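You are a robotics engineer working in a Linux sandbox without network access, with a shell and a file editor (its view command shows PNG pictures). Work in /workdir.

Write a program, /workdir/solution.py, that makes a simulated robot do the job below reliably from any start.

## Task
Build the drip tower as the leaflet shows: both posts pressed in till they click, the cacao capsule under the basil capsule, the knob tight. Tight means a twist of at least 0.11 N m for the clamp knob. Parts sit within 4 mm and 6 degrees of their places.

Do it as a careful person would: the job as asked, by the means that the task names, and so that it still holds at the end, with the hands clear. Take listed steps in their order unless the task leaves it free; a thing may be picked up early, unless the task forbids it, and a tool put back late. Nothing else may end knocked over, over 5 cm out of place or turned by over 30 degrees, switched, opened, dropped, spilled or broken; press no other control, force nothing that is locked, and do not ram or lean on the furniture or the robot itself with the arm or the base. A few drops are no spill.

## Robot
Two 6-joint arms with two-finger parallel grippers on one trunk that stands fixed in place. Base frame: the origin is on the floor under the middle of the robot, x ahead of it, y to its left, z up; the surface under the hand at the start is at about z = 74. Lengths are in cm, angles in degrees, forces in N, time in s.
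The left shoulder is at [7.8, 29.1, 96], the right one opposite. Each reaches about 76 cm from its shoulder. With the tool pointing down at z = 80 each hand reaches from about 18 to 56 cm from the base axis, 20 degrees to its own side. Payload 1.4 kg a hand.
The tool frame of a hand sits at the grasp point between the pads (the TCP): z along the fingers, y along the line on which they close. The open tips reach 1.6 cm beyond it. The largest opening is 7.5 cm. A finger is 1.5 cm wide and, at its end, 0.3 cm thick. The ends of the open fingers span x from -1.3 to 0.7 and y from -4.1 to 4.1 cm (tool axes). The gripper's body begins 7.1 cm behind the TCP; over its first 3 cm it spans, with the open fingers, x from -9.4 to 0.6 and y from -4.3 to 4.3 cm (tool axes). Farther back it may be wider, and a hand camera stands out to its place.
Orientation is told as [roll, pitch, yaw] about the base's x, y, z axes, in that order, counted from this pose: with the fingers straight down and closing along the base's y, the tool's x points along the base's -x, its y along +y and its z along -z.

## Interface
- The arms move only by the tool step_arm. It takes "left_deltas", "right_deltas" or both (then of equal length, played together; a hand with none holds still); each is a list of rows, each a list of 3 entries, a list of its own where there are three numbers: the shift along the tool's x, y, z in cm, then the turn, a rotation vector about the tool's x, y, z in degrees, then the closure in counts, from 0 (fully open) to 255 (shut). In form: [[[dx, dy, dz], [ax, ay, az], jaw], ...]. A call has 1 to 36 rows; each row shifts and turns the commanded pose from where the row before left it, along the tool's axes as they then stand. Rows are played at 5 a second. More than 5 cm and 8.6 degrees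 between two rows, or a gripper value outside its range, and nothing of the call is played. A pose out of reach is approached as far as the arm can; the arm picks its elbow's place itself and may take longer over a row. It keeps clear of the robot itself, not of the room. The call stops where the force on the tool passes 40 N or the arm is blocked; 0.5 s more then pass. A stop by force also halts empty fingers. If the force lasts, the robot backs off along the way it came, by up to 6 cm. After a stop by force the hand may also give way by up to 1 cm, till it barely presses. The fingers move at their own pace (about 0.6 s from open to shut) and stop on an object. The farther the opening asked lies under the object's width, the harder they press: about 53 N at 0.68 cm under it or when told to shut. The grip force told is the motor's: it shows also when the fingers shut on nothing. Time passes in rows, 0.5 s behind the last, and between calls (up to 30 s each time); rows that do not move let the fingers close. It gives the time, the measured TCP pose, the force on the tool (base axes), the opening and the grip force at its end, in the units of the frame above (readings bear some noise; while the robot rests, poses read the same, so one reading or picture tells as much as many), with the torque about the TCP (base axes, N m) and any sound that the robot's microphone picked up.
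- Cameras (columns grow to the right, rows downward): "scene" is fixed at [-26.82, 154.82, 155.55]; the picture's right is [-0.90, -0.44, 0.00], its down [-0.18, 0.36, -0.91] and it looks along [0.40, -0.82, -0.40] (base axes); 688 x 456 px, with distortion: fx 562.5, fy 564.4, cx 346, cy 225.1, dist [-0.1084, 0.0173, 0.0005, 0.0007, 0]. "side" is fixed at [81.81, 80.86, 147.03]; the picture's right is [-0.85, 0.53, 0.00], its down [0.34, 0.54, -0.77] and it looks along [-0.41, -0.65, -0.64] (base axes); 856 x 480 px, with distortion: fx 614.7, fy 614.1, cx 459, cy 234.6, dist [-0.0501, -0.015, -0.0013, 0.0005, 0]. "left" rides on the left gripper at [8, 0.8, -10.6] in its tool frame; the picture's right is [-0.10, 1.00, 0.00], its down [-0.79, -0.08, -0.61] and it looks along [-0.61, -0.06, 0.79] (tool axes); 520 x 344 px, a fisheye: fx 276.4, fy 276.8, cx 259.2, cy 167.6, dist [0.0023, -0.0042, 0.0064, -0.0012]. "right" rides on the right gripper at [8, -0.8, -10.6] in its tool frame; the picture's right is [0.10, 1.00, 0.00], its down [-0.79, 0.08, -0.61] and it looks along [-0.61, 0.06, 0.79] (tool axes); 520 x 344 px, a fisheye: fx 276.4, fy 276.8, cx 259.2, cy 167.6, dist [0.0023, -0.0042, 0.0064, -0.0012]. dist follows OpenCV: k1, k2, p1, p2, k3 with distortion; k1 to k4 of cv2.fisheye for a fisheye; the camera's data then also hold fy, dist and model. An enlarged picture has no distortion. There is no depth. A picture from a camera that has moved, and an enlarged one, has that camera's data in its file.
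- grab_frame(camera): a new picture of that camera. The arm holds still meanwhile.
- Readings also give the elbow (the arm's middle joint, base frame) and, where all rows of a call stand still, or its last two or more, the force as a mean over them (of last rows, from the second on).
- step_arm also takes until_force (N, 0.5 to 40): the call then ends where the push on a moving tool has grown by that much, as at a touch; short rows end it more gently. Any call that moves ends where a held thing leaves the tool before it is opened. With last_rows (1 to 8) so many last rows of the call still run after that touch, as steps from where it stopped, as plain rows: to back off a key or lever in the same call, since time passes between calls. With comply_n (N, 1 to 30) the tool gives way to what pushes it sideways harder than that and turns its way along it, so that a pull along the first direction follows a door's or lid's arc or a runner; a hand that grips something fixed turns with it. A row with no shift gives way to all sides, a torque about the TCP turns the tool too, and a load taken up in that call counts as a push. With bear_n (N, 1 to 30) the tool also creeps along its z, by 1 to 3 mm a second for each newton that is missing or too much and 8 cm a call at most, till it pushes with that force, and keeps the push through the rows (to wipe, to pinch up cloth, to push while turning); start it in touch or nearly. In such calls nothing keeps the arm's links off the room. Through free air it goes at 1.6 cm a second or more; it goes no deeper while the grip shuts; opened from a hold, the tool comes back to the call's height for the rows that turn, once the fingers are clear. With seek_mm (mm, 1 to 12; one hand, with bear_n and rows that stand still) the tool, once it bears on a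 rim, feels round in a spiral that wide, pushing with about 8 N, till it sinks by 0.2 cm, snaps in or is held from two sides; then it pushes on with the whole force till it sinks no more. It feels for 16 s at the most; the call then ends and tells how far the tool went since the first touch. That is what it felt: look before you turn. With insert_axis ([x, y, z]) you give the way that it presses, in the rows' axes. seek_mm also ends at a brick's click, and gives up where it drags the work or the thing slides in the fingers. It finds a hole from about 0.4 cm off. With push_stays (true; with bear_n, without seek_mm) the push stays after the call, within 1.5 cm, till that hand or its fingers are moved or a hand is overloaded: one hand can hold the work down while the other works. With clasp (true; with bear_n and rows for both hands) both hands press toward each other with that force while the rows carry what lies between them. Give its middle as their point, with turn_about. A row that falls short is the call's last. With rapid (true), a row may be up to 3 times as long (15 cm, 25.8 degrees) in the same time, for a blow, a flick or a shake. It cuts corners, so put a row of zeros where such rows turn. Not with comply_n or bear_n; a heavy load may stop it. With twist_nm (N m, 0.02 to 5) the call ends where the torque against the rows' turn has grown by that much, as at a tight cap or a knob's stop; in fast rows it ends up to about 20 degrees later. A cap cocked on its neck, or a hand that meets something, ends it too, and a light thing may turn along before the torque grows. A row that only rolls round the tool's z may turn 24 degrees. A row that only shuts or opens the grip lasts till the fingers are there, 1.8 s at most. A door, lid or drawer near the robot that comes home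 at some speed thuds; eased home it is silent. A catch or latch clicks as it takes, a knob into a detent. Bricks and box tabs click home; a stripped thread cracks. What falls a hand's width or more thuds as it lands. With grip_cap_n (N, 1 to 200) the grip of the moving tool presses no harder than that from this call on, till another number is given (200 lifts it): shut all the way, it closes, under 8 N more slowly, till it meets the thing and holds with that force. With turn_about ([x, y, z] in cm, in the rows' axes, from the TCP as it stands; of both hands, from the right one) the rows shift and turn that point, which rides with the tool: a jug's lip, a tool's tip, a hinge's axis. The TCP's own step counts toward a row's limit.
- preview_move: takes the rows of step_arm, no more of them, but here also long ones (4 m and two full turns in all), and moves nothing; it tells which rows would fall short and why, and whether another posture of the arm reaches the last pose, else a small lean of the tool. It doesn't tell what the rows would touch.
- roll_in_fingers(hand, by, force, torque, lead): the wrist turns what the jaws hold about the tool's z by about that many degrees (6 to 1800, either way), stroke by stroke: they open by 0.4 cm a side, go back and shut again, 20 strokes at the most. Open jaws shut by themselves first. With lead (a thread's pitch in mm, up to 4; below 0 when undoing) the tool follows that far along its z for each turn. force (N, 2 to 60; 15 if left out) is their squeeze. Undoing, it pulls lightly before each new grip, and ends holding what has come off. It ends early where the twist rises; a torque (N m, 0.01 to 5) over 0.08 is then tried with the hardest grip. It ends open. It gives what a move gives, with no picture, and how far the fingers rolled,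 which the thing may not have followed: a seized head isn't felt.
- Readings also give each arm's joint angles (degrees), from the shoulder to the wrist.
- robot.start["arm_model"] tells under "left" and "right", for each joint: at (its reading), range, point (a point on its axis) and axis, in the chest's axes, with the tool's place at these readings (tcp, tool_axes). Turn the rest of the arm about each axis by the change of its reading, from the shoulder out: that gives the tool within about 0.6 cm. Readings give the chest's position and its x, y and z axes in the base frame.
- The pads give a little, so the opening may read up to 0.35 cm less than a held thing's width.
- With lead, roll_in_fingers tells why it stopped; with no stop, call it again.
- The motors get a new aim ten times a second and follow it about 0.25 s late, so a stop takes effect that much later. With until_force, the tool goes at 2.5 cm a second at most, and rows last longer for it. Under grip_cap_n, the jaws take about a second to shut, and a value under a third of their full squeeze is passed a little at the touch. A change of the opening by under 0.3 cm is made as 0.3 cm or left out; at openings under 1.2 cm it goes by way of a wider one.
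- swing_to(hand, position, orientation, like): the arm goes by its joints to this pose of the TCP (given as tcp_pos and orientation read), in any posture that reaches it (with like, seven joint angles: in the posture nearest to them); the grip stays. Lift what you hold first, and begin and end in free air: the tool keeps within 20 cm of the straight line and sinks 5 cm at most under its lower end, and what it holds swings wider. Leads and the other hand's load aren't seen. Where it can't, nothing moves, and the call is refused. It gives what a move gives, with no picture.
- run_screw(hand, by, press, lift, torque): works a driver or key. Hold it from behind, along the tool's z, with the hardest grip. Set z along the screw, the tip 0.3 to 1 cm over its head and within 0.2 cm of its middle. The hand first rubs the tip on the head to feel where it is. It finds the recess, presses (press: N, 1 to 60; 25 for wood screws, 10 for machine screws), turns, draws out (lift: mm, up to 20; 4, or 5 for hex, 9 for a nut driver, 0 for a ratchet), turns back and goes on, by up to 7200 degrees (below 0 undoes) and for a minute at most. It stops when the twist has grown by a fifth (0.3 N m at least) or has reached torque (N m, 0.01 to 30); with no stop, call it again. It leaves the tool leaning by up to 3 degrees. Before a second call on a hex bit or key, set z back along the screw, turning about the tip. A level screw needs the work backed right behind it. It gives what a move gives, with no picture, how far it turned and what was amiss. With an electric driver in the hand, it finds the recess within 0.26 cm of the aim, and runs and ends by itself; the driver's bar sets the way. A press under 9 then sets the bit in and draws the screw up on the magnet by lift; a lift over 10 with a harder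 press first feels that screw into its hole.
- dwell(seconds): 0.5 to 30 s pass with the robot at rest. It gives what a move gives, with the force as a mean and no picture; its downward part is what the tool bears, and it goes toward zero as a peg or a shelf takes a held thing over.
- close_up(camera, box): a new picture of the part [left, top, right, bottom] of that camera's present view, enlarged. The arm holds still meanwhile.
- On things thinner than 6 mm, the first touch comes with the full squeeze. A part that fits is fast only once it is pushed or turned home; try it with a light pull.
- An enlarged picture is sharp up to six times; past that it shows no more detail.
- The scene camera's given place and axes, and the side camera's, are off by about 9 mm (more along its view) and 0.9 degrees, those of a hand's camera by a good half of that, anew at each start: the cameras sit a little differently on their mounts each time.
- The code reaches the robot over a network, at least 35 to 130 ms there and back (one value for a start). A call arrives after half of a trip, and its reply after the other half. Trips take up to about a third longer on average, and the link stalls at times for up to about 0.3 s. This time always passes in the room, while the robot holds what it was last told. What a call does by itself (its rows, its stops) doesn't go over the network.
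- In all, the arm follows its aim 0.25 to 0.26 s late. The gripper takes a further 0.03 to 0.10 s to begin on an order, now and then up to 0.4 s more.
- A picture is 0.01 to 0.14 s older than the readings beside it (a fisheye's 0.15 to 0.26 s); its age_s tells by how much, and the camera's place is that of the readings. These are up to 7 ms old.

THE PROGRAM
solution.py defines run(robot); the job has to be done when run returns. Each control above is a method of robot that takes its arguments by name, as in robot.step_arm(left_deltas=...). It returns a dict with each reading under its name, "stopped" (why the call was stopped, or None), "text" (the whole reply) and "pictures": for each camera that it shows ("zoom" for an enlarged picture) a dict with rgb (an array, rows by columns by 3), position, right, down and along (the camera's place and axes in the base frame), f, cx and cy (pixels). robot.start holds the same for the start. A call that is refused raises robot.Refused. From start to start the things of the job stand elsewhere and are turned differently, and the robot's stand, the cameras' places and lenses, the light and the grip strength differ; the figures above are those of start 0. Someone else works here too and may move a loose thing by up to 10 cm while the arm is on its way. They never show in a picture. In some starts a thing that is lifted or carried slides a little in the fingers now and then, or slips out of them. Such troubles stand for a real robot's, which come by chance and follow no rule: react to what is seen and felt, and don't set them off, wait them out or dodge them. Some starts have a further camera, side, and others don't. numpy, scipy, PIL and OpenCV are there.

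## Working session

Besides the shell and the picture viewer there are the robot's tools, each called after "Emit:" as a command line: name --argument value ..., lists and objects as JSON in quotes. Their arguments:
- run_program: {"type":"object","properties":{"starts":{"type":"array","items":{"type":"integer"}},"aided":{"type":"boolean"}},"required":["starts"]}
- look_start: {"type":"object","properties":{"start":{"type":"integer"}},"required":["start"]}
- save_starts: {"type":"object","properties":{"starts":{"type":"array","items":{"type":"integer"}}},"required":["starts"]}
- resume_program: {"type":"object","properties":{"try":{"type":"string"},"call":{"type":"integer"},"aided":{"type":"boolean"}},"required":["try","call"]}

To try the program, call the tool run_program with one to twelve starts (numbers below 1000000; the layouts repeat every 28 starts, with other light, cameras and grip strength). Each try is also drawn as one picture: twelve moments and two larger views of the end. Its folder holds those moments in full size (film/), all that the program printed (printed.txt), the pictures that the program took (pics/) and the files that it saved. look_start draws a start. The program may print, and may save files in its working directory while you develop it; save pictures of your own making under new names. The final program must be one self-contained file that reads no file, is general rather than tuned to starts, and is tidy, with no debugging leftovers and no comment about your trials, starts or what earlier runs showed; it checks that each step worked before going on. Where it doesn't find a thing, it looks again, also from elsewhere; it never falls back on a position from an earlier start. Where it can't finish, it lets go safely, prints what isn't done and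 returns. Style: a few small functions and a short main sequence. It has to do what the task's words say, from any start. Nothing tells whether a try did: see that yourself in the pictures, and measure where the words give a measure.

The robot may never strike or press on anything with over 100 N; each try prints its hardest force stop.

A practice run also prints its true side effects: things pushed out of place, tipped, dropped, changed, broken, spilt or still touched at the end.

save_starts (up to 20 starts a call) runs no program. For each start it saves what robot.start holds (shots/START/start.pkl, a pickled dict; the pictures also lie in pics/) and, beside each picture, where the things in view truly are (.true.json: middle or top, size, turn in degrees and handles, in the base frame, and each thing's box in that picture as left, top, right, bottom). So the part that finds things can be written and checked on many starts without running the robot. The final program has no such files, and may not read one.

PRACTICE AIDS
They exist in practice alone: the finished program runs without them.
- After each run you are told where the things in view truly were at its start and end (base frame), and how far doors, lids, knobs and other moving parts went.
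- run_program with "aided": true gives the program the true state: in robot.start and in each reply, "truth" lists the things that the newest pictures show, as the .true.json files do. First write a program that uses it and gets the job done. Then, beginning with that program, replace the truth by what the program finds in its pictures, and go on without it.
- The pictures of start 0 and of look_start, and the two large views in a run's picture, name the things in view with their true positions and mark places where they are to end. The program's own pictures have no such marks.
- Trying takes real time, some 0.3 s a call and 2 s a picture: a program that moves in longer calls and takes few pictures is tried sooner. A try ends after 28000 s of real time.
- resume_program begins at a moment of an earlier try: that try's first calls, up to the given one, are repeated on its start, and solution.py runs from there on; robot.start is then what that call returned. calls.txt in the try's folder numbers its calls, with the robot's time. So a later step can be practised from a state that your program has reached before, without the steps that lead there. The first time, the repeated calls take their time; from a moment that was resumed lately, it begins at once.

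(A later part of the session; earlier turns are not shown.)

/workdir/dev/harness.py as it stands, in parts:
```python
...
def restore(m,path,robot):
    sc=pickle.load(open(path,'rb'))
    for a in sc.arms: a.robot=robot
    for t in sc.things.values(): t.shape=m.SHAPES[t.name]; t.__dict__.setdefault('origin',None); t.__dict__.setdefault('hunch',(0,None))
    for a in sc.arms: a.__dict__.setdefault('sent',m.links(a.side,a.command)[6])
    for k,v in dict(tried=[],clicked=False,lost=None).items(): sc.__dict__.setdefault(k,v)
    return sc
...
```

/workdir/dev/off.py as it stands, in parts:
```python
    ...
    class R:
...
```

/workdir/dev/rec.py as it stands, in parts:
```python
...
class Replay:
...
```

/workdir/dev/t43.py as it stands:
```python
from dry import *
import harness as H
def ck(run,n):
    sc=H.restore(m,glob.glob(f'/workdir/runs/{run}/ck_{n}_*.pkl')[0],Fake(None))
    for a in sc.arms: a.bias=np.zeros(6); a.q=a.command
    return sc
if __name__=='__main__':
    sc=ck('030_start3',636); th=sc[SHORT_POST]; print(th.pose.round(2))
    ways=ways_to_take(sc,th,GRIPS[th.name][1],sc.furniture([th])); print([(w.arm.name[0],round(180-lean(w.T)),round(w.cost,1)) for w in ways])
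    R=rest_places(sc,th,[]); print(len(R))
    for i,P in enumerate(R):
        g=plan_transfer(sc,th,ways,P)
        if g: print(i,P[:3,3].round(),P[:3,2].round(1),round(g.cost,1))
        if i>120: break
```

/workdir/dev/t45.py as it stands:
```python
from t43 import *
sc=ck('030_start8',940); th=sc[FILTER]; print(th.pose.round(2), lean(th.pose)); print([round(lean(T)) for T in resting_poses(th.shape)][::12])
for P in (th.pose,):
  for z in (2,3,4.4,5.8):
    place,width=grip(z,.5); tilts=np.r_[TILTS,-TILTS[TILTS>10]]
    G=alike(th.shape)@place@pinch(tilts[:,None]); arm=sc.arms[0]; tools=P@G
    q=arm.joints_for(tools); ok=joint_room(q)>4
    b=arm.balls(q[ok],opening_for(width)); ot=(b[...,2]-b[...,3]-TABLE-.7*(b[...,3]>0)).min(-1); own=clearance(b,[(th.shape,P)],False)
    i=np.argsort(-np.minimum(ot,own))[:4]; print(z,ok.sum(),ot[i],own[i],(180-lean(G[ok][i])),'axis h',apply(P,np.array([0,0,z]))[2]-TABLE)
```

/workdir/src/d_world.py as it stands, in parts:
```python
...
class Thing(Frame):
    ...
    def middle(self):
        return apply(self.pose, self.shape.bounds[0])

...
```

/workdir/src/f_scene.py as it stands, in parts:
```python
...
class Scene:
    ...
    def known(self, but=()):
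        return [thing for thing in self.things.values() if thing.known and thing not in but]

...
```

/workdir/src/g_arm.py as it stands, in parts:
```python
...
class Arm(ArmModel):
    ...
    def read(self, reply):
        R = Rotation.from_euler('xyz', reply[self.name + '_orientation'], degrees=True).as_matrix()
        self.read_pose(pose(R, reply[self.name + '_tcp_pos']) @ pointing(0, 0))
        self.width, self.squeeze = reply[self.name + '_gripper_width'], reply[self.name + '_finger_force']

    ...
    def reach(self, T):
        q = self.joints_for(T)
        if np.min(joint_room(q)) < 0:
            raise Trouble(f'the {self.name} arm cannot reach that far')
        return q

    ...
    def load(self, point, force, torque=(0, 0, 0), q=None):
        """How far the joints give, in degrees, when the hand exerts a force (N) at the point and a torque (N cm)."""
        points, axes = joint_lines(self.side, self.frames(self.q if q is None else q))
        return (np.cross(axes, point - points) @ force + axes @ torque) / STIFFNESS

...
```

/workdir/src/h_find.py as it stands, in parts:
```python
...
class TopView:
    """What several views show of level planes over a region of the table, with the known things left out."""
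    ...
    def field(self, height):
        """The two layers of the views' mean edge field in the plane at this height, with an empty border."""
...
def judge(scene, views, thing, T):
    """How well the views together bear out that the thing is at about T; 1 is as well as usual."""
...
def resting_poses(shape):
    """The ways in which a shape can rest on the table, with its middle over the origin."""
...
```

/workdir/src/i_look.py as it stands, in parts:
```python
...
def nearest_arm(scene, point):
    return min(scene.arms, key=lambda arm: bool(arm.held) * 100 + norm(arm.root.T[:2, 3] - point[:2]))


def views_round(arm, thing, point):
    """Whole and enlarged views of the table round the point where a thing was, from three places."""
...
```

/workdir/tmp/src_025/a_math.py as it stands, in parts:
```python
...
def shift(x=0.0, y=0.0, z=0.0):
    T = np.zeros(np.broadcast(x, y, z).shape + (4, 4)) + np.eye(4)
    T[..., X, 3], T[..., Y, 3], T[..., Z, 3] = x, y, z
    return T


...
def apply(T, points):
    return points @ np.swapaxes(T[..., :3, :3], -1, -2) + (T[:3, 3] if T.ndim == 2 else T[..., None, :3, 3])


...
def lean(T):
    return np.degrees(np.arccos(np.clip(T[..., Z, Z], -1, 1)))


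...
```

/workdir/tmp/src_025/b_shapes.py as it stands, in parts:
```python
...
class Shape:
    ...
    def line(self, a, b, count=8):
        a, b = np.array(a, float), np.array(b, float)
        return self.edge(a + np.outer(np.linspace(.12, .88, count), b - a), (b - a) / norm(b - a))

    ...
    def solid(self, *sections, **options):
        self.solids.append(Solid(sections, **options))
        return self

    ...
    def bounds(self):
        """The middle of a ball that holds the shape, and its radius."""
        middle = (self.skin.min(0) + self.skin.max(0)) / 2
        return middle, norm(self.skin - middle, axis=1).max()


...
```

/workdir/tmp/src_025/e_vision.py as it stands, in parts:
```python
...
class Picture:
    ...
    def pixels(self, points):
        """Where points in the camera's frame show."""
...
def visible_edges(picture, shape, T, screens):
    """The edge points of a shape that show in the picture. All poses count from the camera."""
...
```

```bash
cd /workdir/dev; export OMP_NUM_THREADS=1 OPENBLAS_NUM_THREADS=1; sed -i 's/940)/979)/' t45.py; python t45.py; W=160 ./lg 030_start8 | grep -E "advance|DROPPED|lies|missing|!!" | sed -n '6,14p;24,30p'
```

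```text
[[ 0.    1.    0.   46.17]
 [ 0.28  0.   -0.96 30.4 ]
 [-0.96  0.   -0.28 76.35]
 [ 0.    0.    0.    1.  ]] 106.1112941646327
[0, 106, 106]
2 109 [1.02 1.11 0.91 1.13] [0.98 0.96 0.95 0.88] [ 90. 100.  80. 110.] axis h 1.7922340339790708
3 107 [0.85 0.83 0.75 0.74] [0.94 0.96 0.94 0.98] [110. 100. 120.  90.] axis h 1.5147299969337666
4.4 101 [0.46 0.44 0.44 0.36] [0.94 0.86 0.96 0.99] [110. 100. 100.  90.] axis h 1.1262243450703409
5.8 95 [0.07 0.07 0.06 0.05] [0.94 0.77 0.95 0.96] [110. 110. 100. 100.] axis h 0.7377186932069151
 240 advance small flask
 240 advance drip funnel
 254 DROPPED drip funnel [46.58 -.93 84.96]
 256 lies [[50.3, 4.3, 75.8], 19, -151.0]
 256 !! Stopped injected drop
 261 advance drip funnel
 277 missing [('drip funnel', .5, array([50., 4., 74.]))] leaning []
 350 missing [('drip funnel', .71, array([49., 5., 74.]))] leaning []
 365 missing [('drip funnel', .6, array([49., 3., 75.]))] leaning []
 517 missing [('drip funnel', .66, array([41., 17., 74.]))] leaning []
 605 missing [('drip funnel', .76, array([50., 4., 74.]))] leaning []
 620 missing [('drip funnel', .62, array([50., 2., 75.]))] leaning []
 620 !! Trouble the drip funnel cannot be found
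 622 advance drip funnel
 637 missing [('drip funnel', .64, array([41., 17., 74.]))] leaning []
 653 missing [] leaning [('drip funnel', 56)]
```

```bash
cd /workdir/src; sed -n '/^def visible_edges/,$p' e_vision.py; cd ../dev; cat ed.py; for r in 16 17 3 8 5 13; do W=150 ./lg 030_start$r | grep -A6 -E "lies" | grep -E "lies|advance" | head -8; done
```

```text
def visible_edges(picture, shape, T, screens):
    """The edge points of a shape that show in the picture. All poses count from the camera."""
    eye = inv(T)[:3, 3]
    points, directions = shape.outline(eye)
    sight = (points - eye) / norm(points - eye, axis=1, keepdims=True)
    keep = picture.shows(picture.pixels(apply(T, points))) & (np.abs((sight * directions).sum(1)) < .97)
    points, directions = points[keep], directions[keep]
    keep = ~hidden(apply(T, points), np.zeros(3), screens)
    return points[keep], directions[keep]


class Fit:
    """The pose T, from the camera, at which a shape's edges best meet those of a picture.

    It starts from a guess with covariance prior. score (0 to 1) tells how well they meet, and count on how many
    points; info is what the picture alone tells about the pose.
    """
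    STARTS = np.random.default_rng(0).normal(size=(64, 6)) * np.linspace(0, 1.6, 64)[:, None]

    def __init__(self, picture, shape, guess, prior, screens, self_hiding=True):
        self.T, self.score, self.count, self.info = guess, 0.0, 0, np.zeros((6, 6))
        self.guess, self.stiffness, self.faint = guess, inv(prior + 1e-10 * np.eye(6)), shape.faint
        while picture.focal[0] > shape.detail * norm(apply(guess, shape.bounds[0])) > 50:
            picture = picture.half
        for stage in range(2):
            own = [(shape, self.T, -.03)] * self_hiding
            self.edges = visible_edges(picture, shape, self.T, screens + own)
            self.count = len(self.edges[0])
            if self.count < 10:
                self.score = 0.0
                return
            if stage:
                self.refine(picture, 3, 64)
                self.refine(picture, 0, 1)
            else:
                self.search(picture, prior)

    def search(self, picture, prior):
        """Finds the shape roughly, in a picture as coarse as the doubt calls for."""
        pixels, _, J = project(picture, self.T, *self.edges)
        doubt = np.sqrt(np.percentile(((J @ prior) * J).sum(1), 90))
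        while doubt > 5 and np.ptp(pixels, axis=0).max() > 70:
            picture, pixels, doubt = picture.half, pixels / 2, doubt / 2
        if doubt > 2:
            pixels, normals, J = project(picture, self.T, *self.edges)
            inside = picture.shows(pixels, 0)
            offsets = normals @ picture.best_shift(pixels[inside], normals[inside], int(min(3 * doubt + 2, 60)))
            self.T = self.T @ twist(np.linalg.solve(J.T @ J + self.stiffness, J.T @ offsets))
            self.refine(picture, 3, 32)

    def refine(self, picture, scatter, starts):
        """Lets the edges settle from several starts, scattered by up to so many pixels, and keeps the best end."""
        pixels, normals, J = project(picture, self.T, *self.edges)
        places, clear = picture.crossings(pixels, normals, 4 + 3 * scatter, self.faint)
        gone = between(self.guess, self.T)
        moves = self.STARTS[:starts] @ np.linalg.cholesky(inv(self.stiffness + J.T @ J / len(J) / (scatter ** 2 + .01))).T
        for sigma in (2, 2, 1.5, 1.2, 1, 1, 1)[3 * (starts == 1):]:
            shifts = moves @ J.T
            gaps = places - shifts[..., None]
            weights = clear * np.exp(-.5 * (gaps / sigma) ** 2)
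            total = weights.sum(2)
            sure, offsets = total / (total + .15), (weights * gaps).sum(2) / (total + 1e-9)
            info = .5 * (J.T * sure[:, None]) @ J
            pull = .55 * (sure * offsets) @ J - (gone + moves) @ self.stiffness
            moves = moves + np.linalg.solve(info + self.stiffness, pull[..., None])[..., 0]
        scores = (sure * np.exp(-.25 * offsets ** 2)).mean(1) / .85
        best = np.argmax(scores - .004 * (((gone + moves) @ self.stiffness) * (gone + moves)).sum(1))
        self.T, self.score, self.info = self.T @ twist(moves[best]), scores[best], info[best]

    def noise(self):
        """The covariance of the measured pose, allowing for small errors in the shape's measures."""
        points = self.edges[0]
        middle = points.mean(0)
        size, sight = norm(points - middle, axis=1).mean(), middle - inv(self.T)[:3, 3]
        floor = np.diag(np.r_[[.012] * 3, [.012 / size] * 3] ** 2)
        floor[:3, :3] += np.outer(sight, sight) * (.015 / size) ** 2
        lever = adjoint(shift(*middle))
        return inv(self.info + np.diag([1e-3] * 3 + [1e-1] * 3)) + lever @ floor @ lever.T

    def remainder(self):
        """The twist by which the guess has held the fit back."""
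        pull = self.stiffness @ between(self.guess, self.T)
        return np.linalg.solve(self.info + np.diag([1e-3] * 3 + [1e-1] * 3), pull)


def as_picture(data):
    fisheye = data['dist'] if data.get('model') == 'fisheye' else None
    return Picture(np.asarray(data['rgb']), (data['f'], data.get('fy', data['f'])), (data['cx'], data['cy']), fisheye)
import re
def sub(f,a,b):
    s=open('/workdir/src/'+f).read(); assert s.count(a)==1,(f,a,s.count(a)); open('/workdir/src/'+f,'w').write(s.replace(a,b))
def func(f,name,new):
    s=open('/workdir/src/'+f).read(); m=re.search(r'^( *)def '+name+r'\(.*?(?=\n\n\1\S|\n\n\n|\Z)',s,re.S|re.M); assert m,name
    open('/workdir/src/'+f,'w').write((s[:m.start()]+new.strip('\n')+('\n' if m.end()==len(s) else '')+s[m.end():]).replace('\n\n\n\n\n','\n\n').replace('\n\n\n\n','\n\n'))
 326 lies [[43.8, -10.9, 77.4], 106, 99.0]
 331 advance long post
 210 lies [[55.3, 18.0, 75.5], 0, -92.0]
 215 advance drip funnel
 431 lies [[61.5, -11.4, 79.9], 90, 17.0]
 436 advance short post
 184 lies [[41.5, 11.9, 75.8], 51, -84.0]
 189 advance drip funnel
 487 lies [[47.0, -10.1, 76.9], 113, -178.0]
 492 advance short post
 256 lies [[50.3, 4.3, 75.8], 19, -151.0]
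 261 advance drip funnel
 957 lies [[46.2, 27.0, 75.2], 106, -3.0]
 962 advance stem filter
 256 lies [[62.6, 1.8, 75.4], 90, -74.0]
 261 advance long post
 559 lies [[44.2, 26.6, 77.6], 0, 18.0]
 564 advance stem filter
 846 lies [[43.0, -27.4, 75.6], 90, -42.0]
 851 advance clamp knob
 253 lies [[43.9, -21.0, 76.1], 84, -51.0]
 258 advance long post
 781 lies [[47.8, -35.9, 75.3], 0, 27.0]
 786 advance clamp knob
1067 lies [[31.2, 17.3, 74.8], 0, 65.0]
1072 advance reservoir lid
```

```bash
cd /workdir/dev; export OMP_NUM_THREADS=1 OPENBLAS_NUM_THREADS=1; grep -n "def edge_field" -A14 ../src/e_vision.py; grep -n "def doubled" -A6 ../src/e_vision.py; cat > t46.py <<'E'
"""dataset of first search_round views after a drop"""
from off import *
import harness as H
CASES=[(16,331,LONG_POST),(17,436,SHORT_POST),(3,492,SHORT_POST),(8,261,FUNNEL),(3,189,FUNNEL),(8,962,FILTER),(5,851,KNOB),(13,258,LONG_POST),(5,261,LONG_POST),(6,202,FLASK),(13,1072,LID)]
if __name__=='__main__':
  for s,n,name in CASES:
    run=f'/workdir/runs/030_start{s}'; R=rec.Replay(run,n); sc=H.restore(m,glob.glob(f'{run}/ck_{n}_*.pkl')[0],R)
    tr=[t for k,a,r in R.log[:n+16] for t in r.get('truth') or [] if t['name']==name][-1]
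    th=sc[name]; point=np.r_[th.middle[:2],TABLE+2]
    try: views=views_round(nearest_arm(sc,point),th,point)
    except BaseException as e: print(s,n,repr(e)); continue
    for a in sc.arms: a.robot=None
    pickle.dump((sc,views,point,tr),open(f'/workdir/tmp/case_{s}_{n}.pkl','wb')); print(s,n,name,point,tr['centre'],tr['tilt'],len(views),flush=True)
E
timeout 550 python t46.py
```

```text
74:def edge_field(image, floor=1.5):
75-    """Per pixel, the edge's normal with its angle doubled, and a length near 1 where the edge is clear."""
76-    gx, gy = cv2.Sobel(image, -1, 1, 0, scale=1 / 8), cv2.Sobel(image, -1, 0, 1, scale=1 / 8)
77-    xx, xy, yy = (np.einsum('ijk,ijk->ij', a, b) for a, b in ((gx, gx), (gx, gy), (gy, gy)))
78-    return np.dstack([xx - yy, 2 * xy]) / (xx + yy + (floor + .03 * image[..., 1]) ** 2)[..., None]
79-
80-
81-def doubled(normals):
82-    return np.c_[normals[:, X] ** 2 - normals[:, Y] ** 2, 2 * normals[:, X] * normals[:, Y]].astype(np.float32)
83-
84-
85-def project(picture, T, points, directions):
86-    """Pixels and normals of a shape's edge points at pose T, and how they move along the normal as T twists."""
87-    moved = picture.pixels(apply(T, points + 1e-3 * np.r_[np.zeros((1, 3)), np.eye(3)][:, None]))
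88-    slopes = np.moveaxis(moved[1:] - moved[0], 0, 1) * 1e3
81:def doubled(normals):
82-    return np.c_[normals[:, X] ** 2 - normals[:, Y] ** 2, 2 * normals[:, X] * normals[:, Y]].astype(np.float32)
83-
84-
85-def project(picture, T, points, directions):
86-    """Pixels and normals of a shape's edge points at pose T, and how they move along the normal as T twists."""
87-    moved = picture.pixels(apply(T, points + 1e-3 * np.r_[np.zeros((1, 3)), np.eye(3)][:, None]))
16 331 long post [40.9   0.12 76.  ] [43.8, -10.9, 77.4] 106 9
17 436 short post [56.78 -5.96 76.  ] [61.5, -11.4, 79.9] 90 9
3 492 short post [ 45.71 -10.08  76.  ] [47.0, -10.1, 76.9] 113 9
8 261 drip funnel [46.47 -0.9  76.  ] [50.3, 4.3, 75.8] 19 9
3 189 drip funnel [39.42  2.63 76.  ] [41.5, 11.9, 75.8] 51 9
8 962 stem filter [47.36 26.38 76.  ] [46.2, 27.0, 75.2] 106 9
5 851 clamp knob [ 46.38 -25.64  76.  ] [43.0, -27.4, 75.6] 90 9
13 258 long post [ 53.65 -20.13  76.  ] [43.9, -21.0, 76.1] 84 9
5 261 long post [59.84 -4.11 76.  ] [62.6, 1.8, 75.4] 90 9
6 202 small flask [43.3  20.77 76.  ] [35.7, 30.2, 76.8] 90 9
13 1072 reservoir lid [29.21 21.23 76.  ] [31.2, 17.3, 74.8] 0 9
```

```bash
cd /workdir/dev; export OMP_NUM_THREADS=1 OPENBLAS_NUM_THREADS=1; cat > t47.py <<'E'
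from t46 import *
def relief(scene, top):
    """For each cell, how high the low things on the table reach."""
    heights = np.zeros(top.cells + 2 * top.BORDER, np.float32)
    solids = [apply(thing.pose, solid.vertices) for thing in scene.known() for solid in thing.shape.solids]
    for points in sorted(solids, key=lambda points: points[:, Z].max()):
        if points[:, Z].max() < TABLE + 5:
            outline = cv2.convexHull(top.cell(points)[:, ::-1].astype(np.int32))
            cv2.fillConvexPoly(heights, outline, float(points[:, Z].max() - TABLE))
    return heights
TopView.cell=lambda self,points:(((points[..., :2] - self.origin) / self.CELL).round().astype(int) + self.BORDER).clip(0,self.cells+2*self.BORDER-1)

def propped_guesses(scene, views, thing, region, N=60000, tilt=15):
    top, shape, random = TopView(views, region), thing.shape, np.random.default_rng(0)
    ground, middle = relief(scene, top), shape.bounds[0]
    sharp = np.array([top.field(height) for height in np.arange(0, 10, .25)])
    rests = np.array(list(resting_poses(shape)))
    poses = shift(*random.uniform(*region, (N, 2)).T) @ rests[random.integers(len(rests), size=N)]
    some = slice(None, None, 1 + len(shape.points) // 70)
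    for scale in (1, .5, .3, .15, .1):
        volume = gaussian_filter(sharp, (2.5 * scale, 0, 3 * scale, 3 * scale))
        centres = apply(poses, middle[None])[:, 0]
        moves = np.tile(np.eye(4), (len(poses), 1, 1))
        moves[:, :3, :3] = Rotation.from_rotvec(random.normal(0, scale * tilt * DEG, (len(poses), 3))).as_matrix()
        poses = shift(*(centres + random.normal(0, 1.5 * scale, centres.shape)).T) @ moves @ shift(*-centres.T) @ poses
        skin = apply(poses, shape.skin)
        i, j = np.moveaxis(top.cell(skin), -1, 0)
        poses[:, Z, 3] += (TABLE + ground[i, j] - skin[..., Z]).max(1)
        points = apply(poses, shape.points[some])
        x, y, _ = np.moveaxis(shape.directions[some] @ poses[:, :3, :3].swapaxes(1, 2), -1, 0)
        i, j = np.moveaxis(top.cell(points), -1, 0)
        k = ((points[..., Z] - TABLE) * 4).round().astype(int).clip(0, len(volume) - 1)
        scores = (volume[k, 0, i, j] * (x * x - y * y) - volume[k, 1, i, j] * 2 * x * y).mean(1)
        order = np.argsort(-scores)
        keys = np.c_[apply(poses, middle[None])[:, 0, :2] / 1.5, poses[:, :3, Z] * 2].round()[order]
        best = order[np.sort(np.unique(keys, axis=0, return_index=True)[1])][:400]
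        final, fs = poses[best], scores[best]
        poses = np.repeat(final, 50, 0)
    return final, fs
from scipy.ndimage import gaussian_filter
if __name__=='__main__':
  for s,n,name in CASES[:int(os.environ.get('K',11))]:
    sc,views,point,tr=pickle.load(open(f'/workdir/tmp/case_{s}_{n}.pkl','rb')); th=sc[name]; t=time.time()
    for x in sc.things.values(): x.shape=SHAPES[x.name]
    whole=[v for v in views if v.picture.fisheye is not None] if not os.environ.get('ALL') else views
    P,S=propped_guesses(sc,whole,th,(point[:2]-15,point[:2]+15)); t1=time.time()-t
    C=apply(P,th.shape.bounds[0][None])[:,0]; good=(norm(C-tr['centre'],axis=1)<2.2)&(np.abs(lean(P)-tr['tilt'])<15)
    J=[judge(sc,views,th,T) for T in P[:25]]; b=np.argmax(J)
    print(s,n,name,f'{t1:.0f}s {time.time()-t:.0f}s','true',tr['centre'],tr['tilt'],'ranks',np.flatnonzero(good)[:4],S[good][:1],'top',S[:1],'| judge best',b,f'{J[b]:.2f}',C[b],f'{lean(P[b]):.0f}','bad max',f'{max([0]+[j for j,g in zip(J,good) if not g]):.2f}',flush=True)
E
sed -i 's/^from off import \*/from off import *\nimport os/' t46.py; timeout 550 python t47.py > ../tmp/a.txt 2>&1 & ALL=1 timeout 550 python t47.py > ../tmp/b.txt 2>&1; wait; cat ../tmp/a.txt; echo; cat ../tmp/b.txt
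```

```text
16 331 long post 3s 5s true [43.8, -10.9, 77.4] 106 ranks [16 23 37 39] [0.17] top [0.21] | judge best 23 0.96 [ 42.89 -10.46  77.41] 105 bad max 0.59
17 436 short post 3s 4s true [61.5, -11.4, 79.9] 90 ranks [0 1 2 4] [0.3] top [0.3] | judge best 0 0.93 [ 61.03 -11.92  80.04] 92 bad max 0.68
3 492 short post 3s 3s true [47.0, -10.1, 76.9] 113 ranks [  0   1 249] [0.2] top [0.2] | judge best 1 0.92 [ 45.72 -11.07  77.06] 114 bad max 0.51
8 261 drip funnel 3s 4s true [50.3, 4.3, 75.8] 19 ranks [] [] top [0.34] | judge best 9 0.62 [ 45.84 -11.15  79.27] 75 bad max 0.62
3 189 drip funnel 3s 4s true [41.5, 11.9, 75.8] 51 ranks [] [] top [0.34] | judge best 10 0.58 [39.85 -6.75 79.33] 79 bad max 0.58
8 962 stem filter 3s 4s true [46.2, 27.0, 75.2] 106 ranks [] [] top [0.67] | judge best 18 0.53 [57.29 17.23 81.25] 137 bad max 0.53
5 851 clamp knob 2s 4s true [43.0, -27.4, 75.6] 90 ranks [67 68 74 78] [0.25] top [0.44] | judge best 24 0.57 [ 44.21 -27.69  75.72] 158 bad max 0.57
13 258 long post 3s 5s true [43.9, -21.0, 76.1] 84 ranks [0 1 2 3] [0.26] top [0.26] | judge best 11 0.97 [ 44.29 -21.86  76.14] 84 bad max 0.67
5 261 long post 3s 6s true [62.6, 1.8, 75.4] 90 ranks [0 1 2 3] [0.3] top [0.3] | judge best 2 0.96 [63.72  1.24 75.53] 91 bad max 0.63
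6 202 small flask 3s 3s true [35.7, 30.2, 76.8] 90 ranks [] [] top [0.41] | judge best 17 0.61 [51.43 26.28 82.04] 165 bad max 0.61
13 1072 reservoir lid 3s 6s true [31.2, 17.3, 74.8] 0 ranks [ 0  3 15 36] [0.62] top [0.62] | judge best 0 1.03 [31.52 17.11 75.  ] 5 bad max 1.02

16 331 long post 3s 5s true [43.8, -10.9, 77.4] 106 ranks [21 29 32 34] [0.16] top [0.21] | judge best 9 0.69 [42.23 -9.84 77.78] 78 bad max 0.69
17 436 short post 3s 5s true [61.5, -11.4, 79.9] 90 ranks [0 1 2 3] [0.28] top [0.28] | judge best 24 0.94 [ 59.92 -10.79  80.82] 80 bad max 0.50
3 492 short post 3s 4s true [47.0, -10.1, 76.9] 113 ranks [] [] top [0.19] | judge best 24 0.43 [40.27 -4.51 78.62] 86 bad max 0.43
8 261 drip funnel 3s 5s true [50.3, 4.3, 75.8] 19 ranks [] [] top [0.32] | judge best 10 0.62 [ 45.78 -11.25  79.15] 74 bad max 0.62
3 189 drip funnel 3s 4s true [41.5, 11.9, 75.8] 51 ranks [] [] top [0.34] | judge best 3 0.57 [39.77 10.69 75.63] 5 bad max 0.57
8 962 stem filter 3s 4s true [46.2, 27.0, 75.2] 106 ranks [] [] top [0.64] | judge best 13 0.51 [56.27 18.54 81.27] 138 bad max 0.51
5 851 clamp knob 3s 4s true [43.0, -27.4, 75.6] 90 ranks [67 71 72 78] [0.24] top [0.42] | judge best 9 0.60 [ 44.21 -28.08  75.68] 161 bad max 0.60
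13 258 long post 3s 6s true [43.9, -21.0, 76.1] 84 ranks [0 1 2 3] [0.25] top [0.25] | judge best 10 0.97 [ 43.77 -21.74  76.24] 85 bad max 0.97
5 261 long post 3s 7s true [62.6, 1.8, 75.4] 90 ranks [0 1 2 3] [0.31] top [0.31] | judge best 10 0.96 [63.52  2.54 75.54] 90 bad max 0.73
6 202 small flask 3s 3s true [35.7, 30.2, 76.8] 90 ranks [] [] top [0.39] | judge best 21 0.68 [51.66 24.5  82.64] 29 bad max 0.68
13 1072 reservoir lid 3s 6s true [31.2, 17.3, 74.8] 0 ranks [ 0  1 14 40] [0.62] top [0.62] | judge best 1 1.03 [31.6  17.29 75.01] 5 bad max 1.02
```

```bash
cd /workdir/dev; export OMP_NUM_THREADS=1 OPENBLAS_NUM_THREADS=1; grep -n "def mask" -A12 ../src/e_vision.py; python - <<'E'
s=open('t47.py').read()
s=s.replace("top, shape, random = TopView(views, region), thing.shape, np.random.default_rng(0)","""top, shape, random = TopView(views, region, [t for t in scene.known() if t.name not in (BASE,*RACKS)]), thing.shape, np.random.default_rng(0)
    for picture, camera, free in top.sources:
        for other in scene.known():
            if other.name in (BASE,*RACKS):
                T=inv(camera)@other.pose
                points,directions=visible_edges(picture,other.shape,T,[(other.shape,T,-.03)])
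                for a,b in zip(*[picture.pixels(apply(T,points+k*directions)).round().astype(int) for k in (-.7,.7)]): cv2.line(free,tuple(a.tolist()),tuple(b.tolist()),0,5)""")
s=s.replace("for T in P[:25]]","for T in P[:50]]").replace("[:, 0, :2] / 1.5, poses[:, :3, Z] * 2]","[:, 0, :2] / (1.5 if scale>.1 else 2.5), poses[:, :3, Z] * (2 if scale>.1 else 1.4)]")
open('t47.py','w').write(s)
E
timeout 550 python t47.py > ../tmp/a.txt 2>&1 &  sed 's/N=60000, tilt=15/N=100000, tilt=20/' t47.py > t48.py; timeout 550 python t48.py > ../tmp/b.txt 2>&1; wait; cat ../tmp/a.txt; echo; cat ../tmp/b.txt
```

```text
22:    def mask(self, solids, T):
23-        """An image that is 0 on and near the border and the solids at pose T, and 1 elsewhere."""
24-        mask = np.ones(self.size[::-1], np.uint8)
25-        for solid in solids:
26-            points = apply(T, solid.vertices)
27-            if points[:, Z].min() > 0:
28-                cv2.fillConvexPoly(mask, cv2.convexHull(self.pixels(points).clip(-3000, 3000).astype(np.int32)), 0)
29-        return cv2.erode(mask, np.ones((9, 9), np.uint8), borderValue=0)
30-
31-    @cached_property
32-    def half(self):
33-        return Picture(cv2.pyrDown(self.rgb), self.focal / 2, self.centre / 2, self.fisheye)
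34-
16 331 long post 3s 6s true [43.8, -10.9, 77.4] 106 ranks [15 21 34 60] [0.15] top [0.19] | judge best 21 0.96 [ 43.99 -10.47  77.54] 107 bad max 0.69
17 436 short post 3s 7s true [61.5, -11.4, 79.9] 90 ranks [ 0  1  5 16] [0.29] top [0.29] | judge best 16 0.94 [ 60.35 -11.15  80.43] 101 bad max 0.94
3 492 short post 3s 6s true [47.0, -10.1, 76.9] 113 ranks [ 5  8 17 92] [0.17] top [0.18] | judge best 8 0.92 [ 45.93 -10.79  76.81] 111 bad max 0.54
8 261 drip funnel 3s 6s true [50.3, 4.3, 75.8] 19 ranks [ 7 10 12 21] [0.29] top [0.35] | judge best 49 0.89 [50.09  3.74 75.89] 15 bad max 0.63
3 189 drip funnel 3s 6s true [41.5, 11.9, 75.8] 51 ranks [61 72 85] [0.2] top [0.36] | judge best 34 0.62 [39.83 11.07 75.87] 35 bad max 0.62
8 962 stem filter 3s 5s true [46.2, 27.0, 75.2] 106 ranks [ 89  94 123 159] [0.2] top [0.37] | judge best 36 0.60 [54.13 38.38 79.14] 111 bad max 0.60
5 851 clamp knob 2s 5s true [43.0, -27.4, 75.6] 90 ranks [13 52 54 72] [0.25] top [0.43] | judge best 41 0.63 [ 43.74 -27.85  75.9 ] 137 bad max 0.63
13 258 long post 3s 6s true [43.9, -21.0, 76.1] 84 ranks [ 0  3 12 17] [0.22] top [0.22] | judge best 0 0.97 [ 43.92 -21.84  76.18] 83 bad max 0.97
5 261 long post 3s 8s true [62.6, 1.8, 75.4] 90 ranks [0 1 2 3] [0.31] top [0.31] | judge best 9 0.96 [63.29  0.77 76.06] 85 bad max 0.96
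6 202 small flask 3s 5s true [35.7, 30.2, 76.8] 90 ranks [] [] top [0.28] | judge best 17 0.75 [36.8  30.08 77.61] 157 bad max 0.75
13 1072 reservoir lid 3s 6s true [31.2, 17.3, 74.8] 0 ranks [ 0 50 63] [0.62] top [0.62] | judge best 0 1.03 [31.59 17.17 74.92] 3 bad max 1.02

16 331 long post 3s 7s true [43.8, -10.9, 77.4] 106 ranks [ 6 14 46 50] [0.15] top [0.19] | judge best 14 0.96 [ 43.91 -10.38  77.58] 109 bad max 0.68
17 436 short post 3s 7s true [61.5, -11.4, 79.9] 90 ranks [0 1 2 3] [0.31] top [0.31] | judge best 1 0.92 [ 61.09 -11.85  80.1 ] 88 bad max 0.53
3 492 short post 3s 7s true [47.0, -10.1, 76.9] 113 ranks [  3  36  85 135] [0.17] top [0.18] | judge best 3 0.92 [ 45.83 -10.88  77.15] 108 bad max 0.54
8 261 drip funnel 3s 6s true [50.3, 4.3, 75.8] 19 ranks [ 7  9 13 22] [0.29] top [0.35] | judge best 22 0.91 [50.24  4.17 75.83] 24 bad max 0.54
3 189 drip funnel 3s 6s true [41.5, 11.9, 75.8] 51 ranks [74] [0.19] top [0.34] | judge best 44 0.93 [38.49  9.91 75.86] 39 bad max 0.93
8 962 stem filter 4s 6s true [46.2, 27.0, 75.2] 106 ranks [115 118 132 142] [0.19] top [0.37] | judge best 31 0.62 [53.42 38.24 79.14] 111 bad max 0.62
5 851 clamp knob 3s 5s true [43.0, -27.4, 75.6] 90 ranks [53 57 69 71] [0.18] top [0.43] | judge best 23 0.60 [ 44.24 -27.95  75.78] 108 bad max 0.60
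13 258 long post 3s 7s true [43.9, -21.0, 76.1] 84 ranks [ 1  5 11 30] [0.21] top [0.22] | judge best 30 0.98 [ 43.88 -21.21  76.78] 75 bad max 0.97
5 261 long post 3s 8s true [62.6, 1.8, 75.4] 90 ranks [0 1 2 3] [0.3] top [0.3] | judge best 15 0.96 [63.25  2.84 75.45] 90 bad max 0.96
6 202 small flask 3s 6s true [35.7, 30.2, 76.8] 90 ranks [] [] top [0.3] | judge best 24 0.75 [36.76 28.48 77.62] 157 bad max 0.75
13 1072 reservoir lid 3s 6s true [31.2, 17.3, 74.8] 0 ranks [0 4] [0.61] top [0.61] | judge best 4 1.03 [31.25 17.24 75.07] 7 bad max 1.02
```

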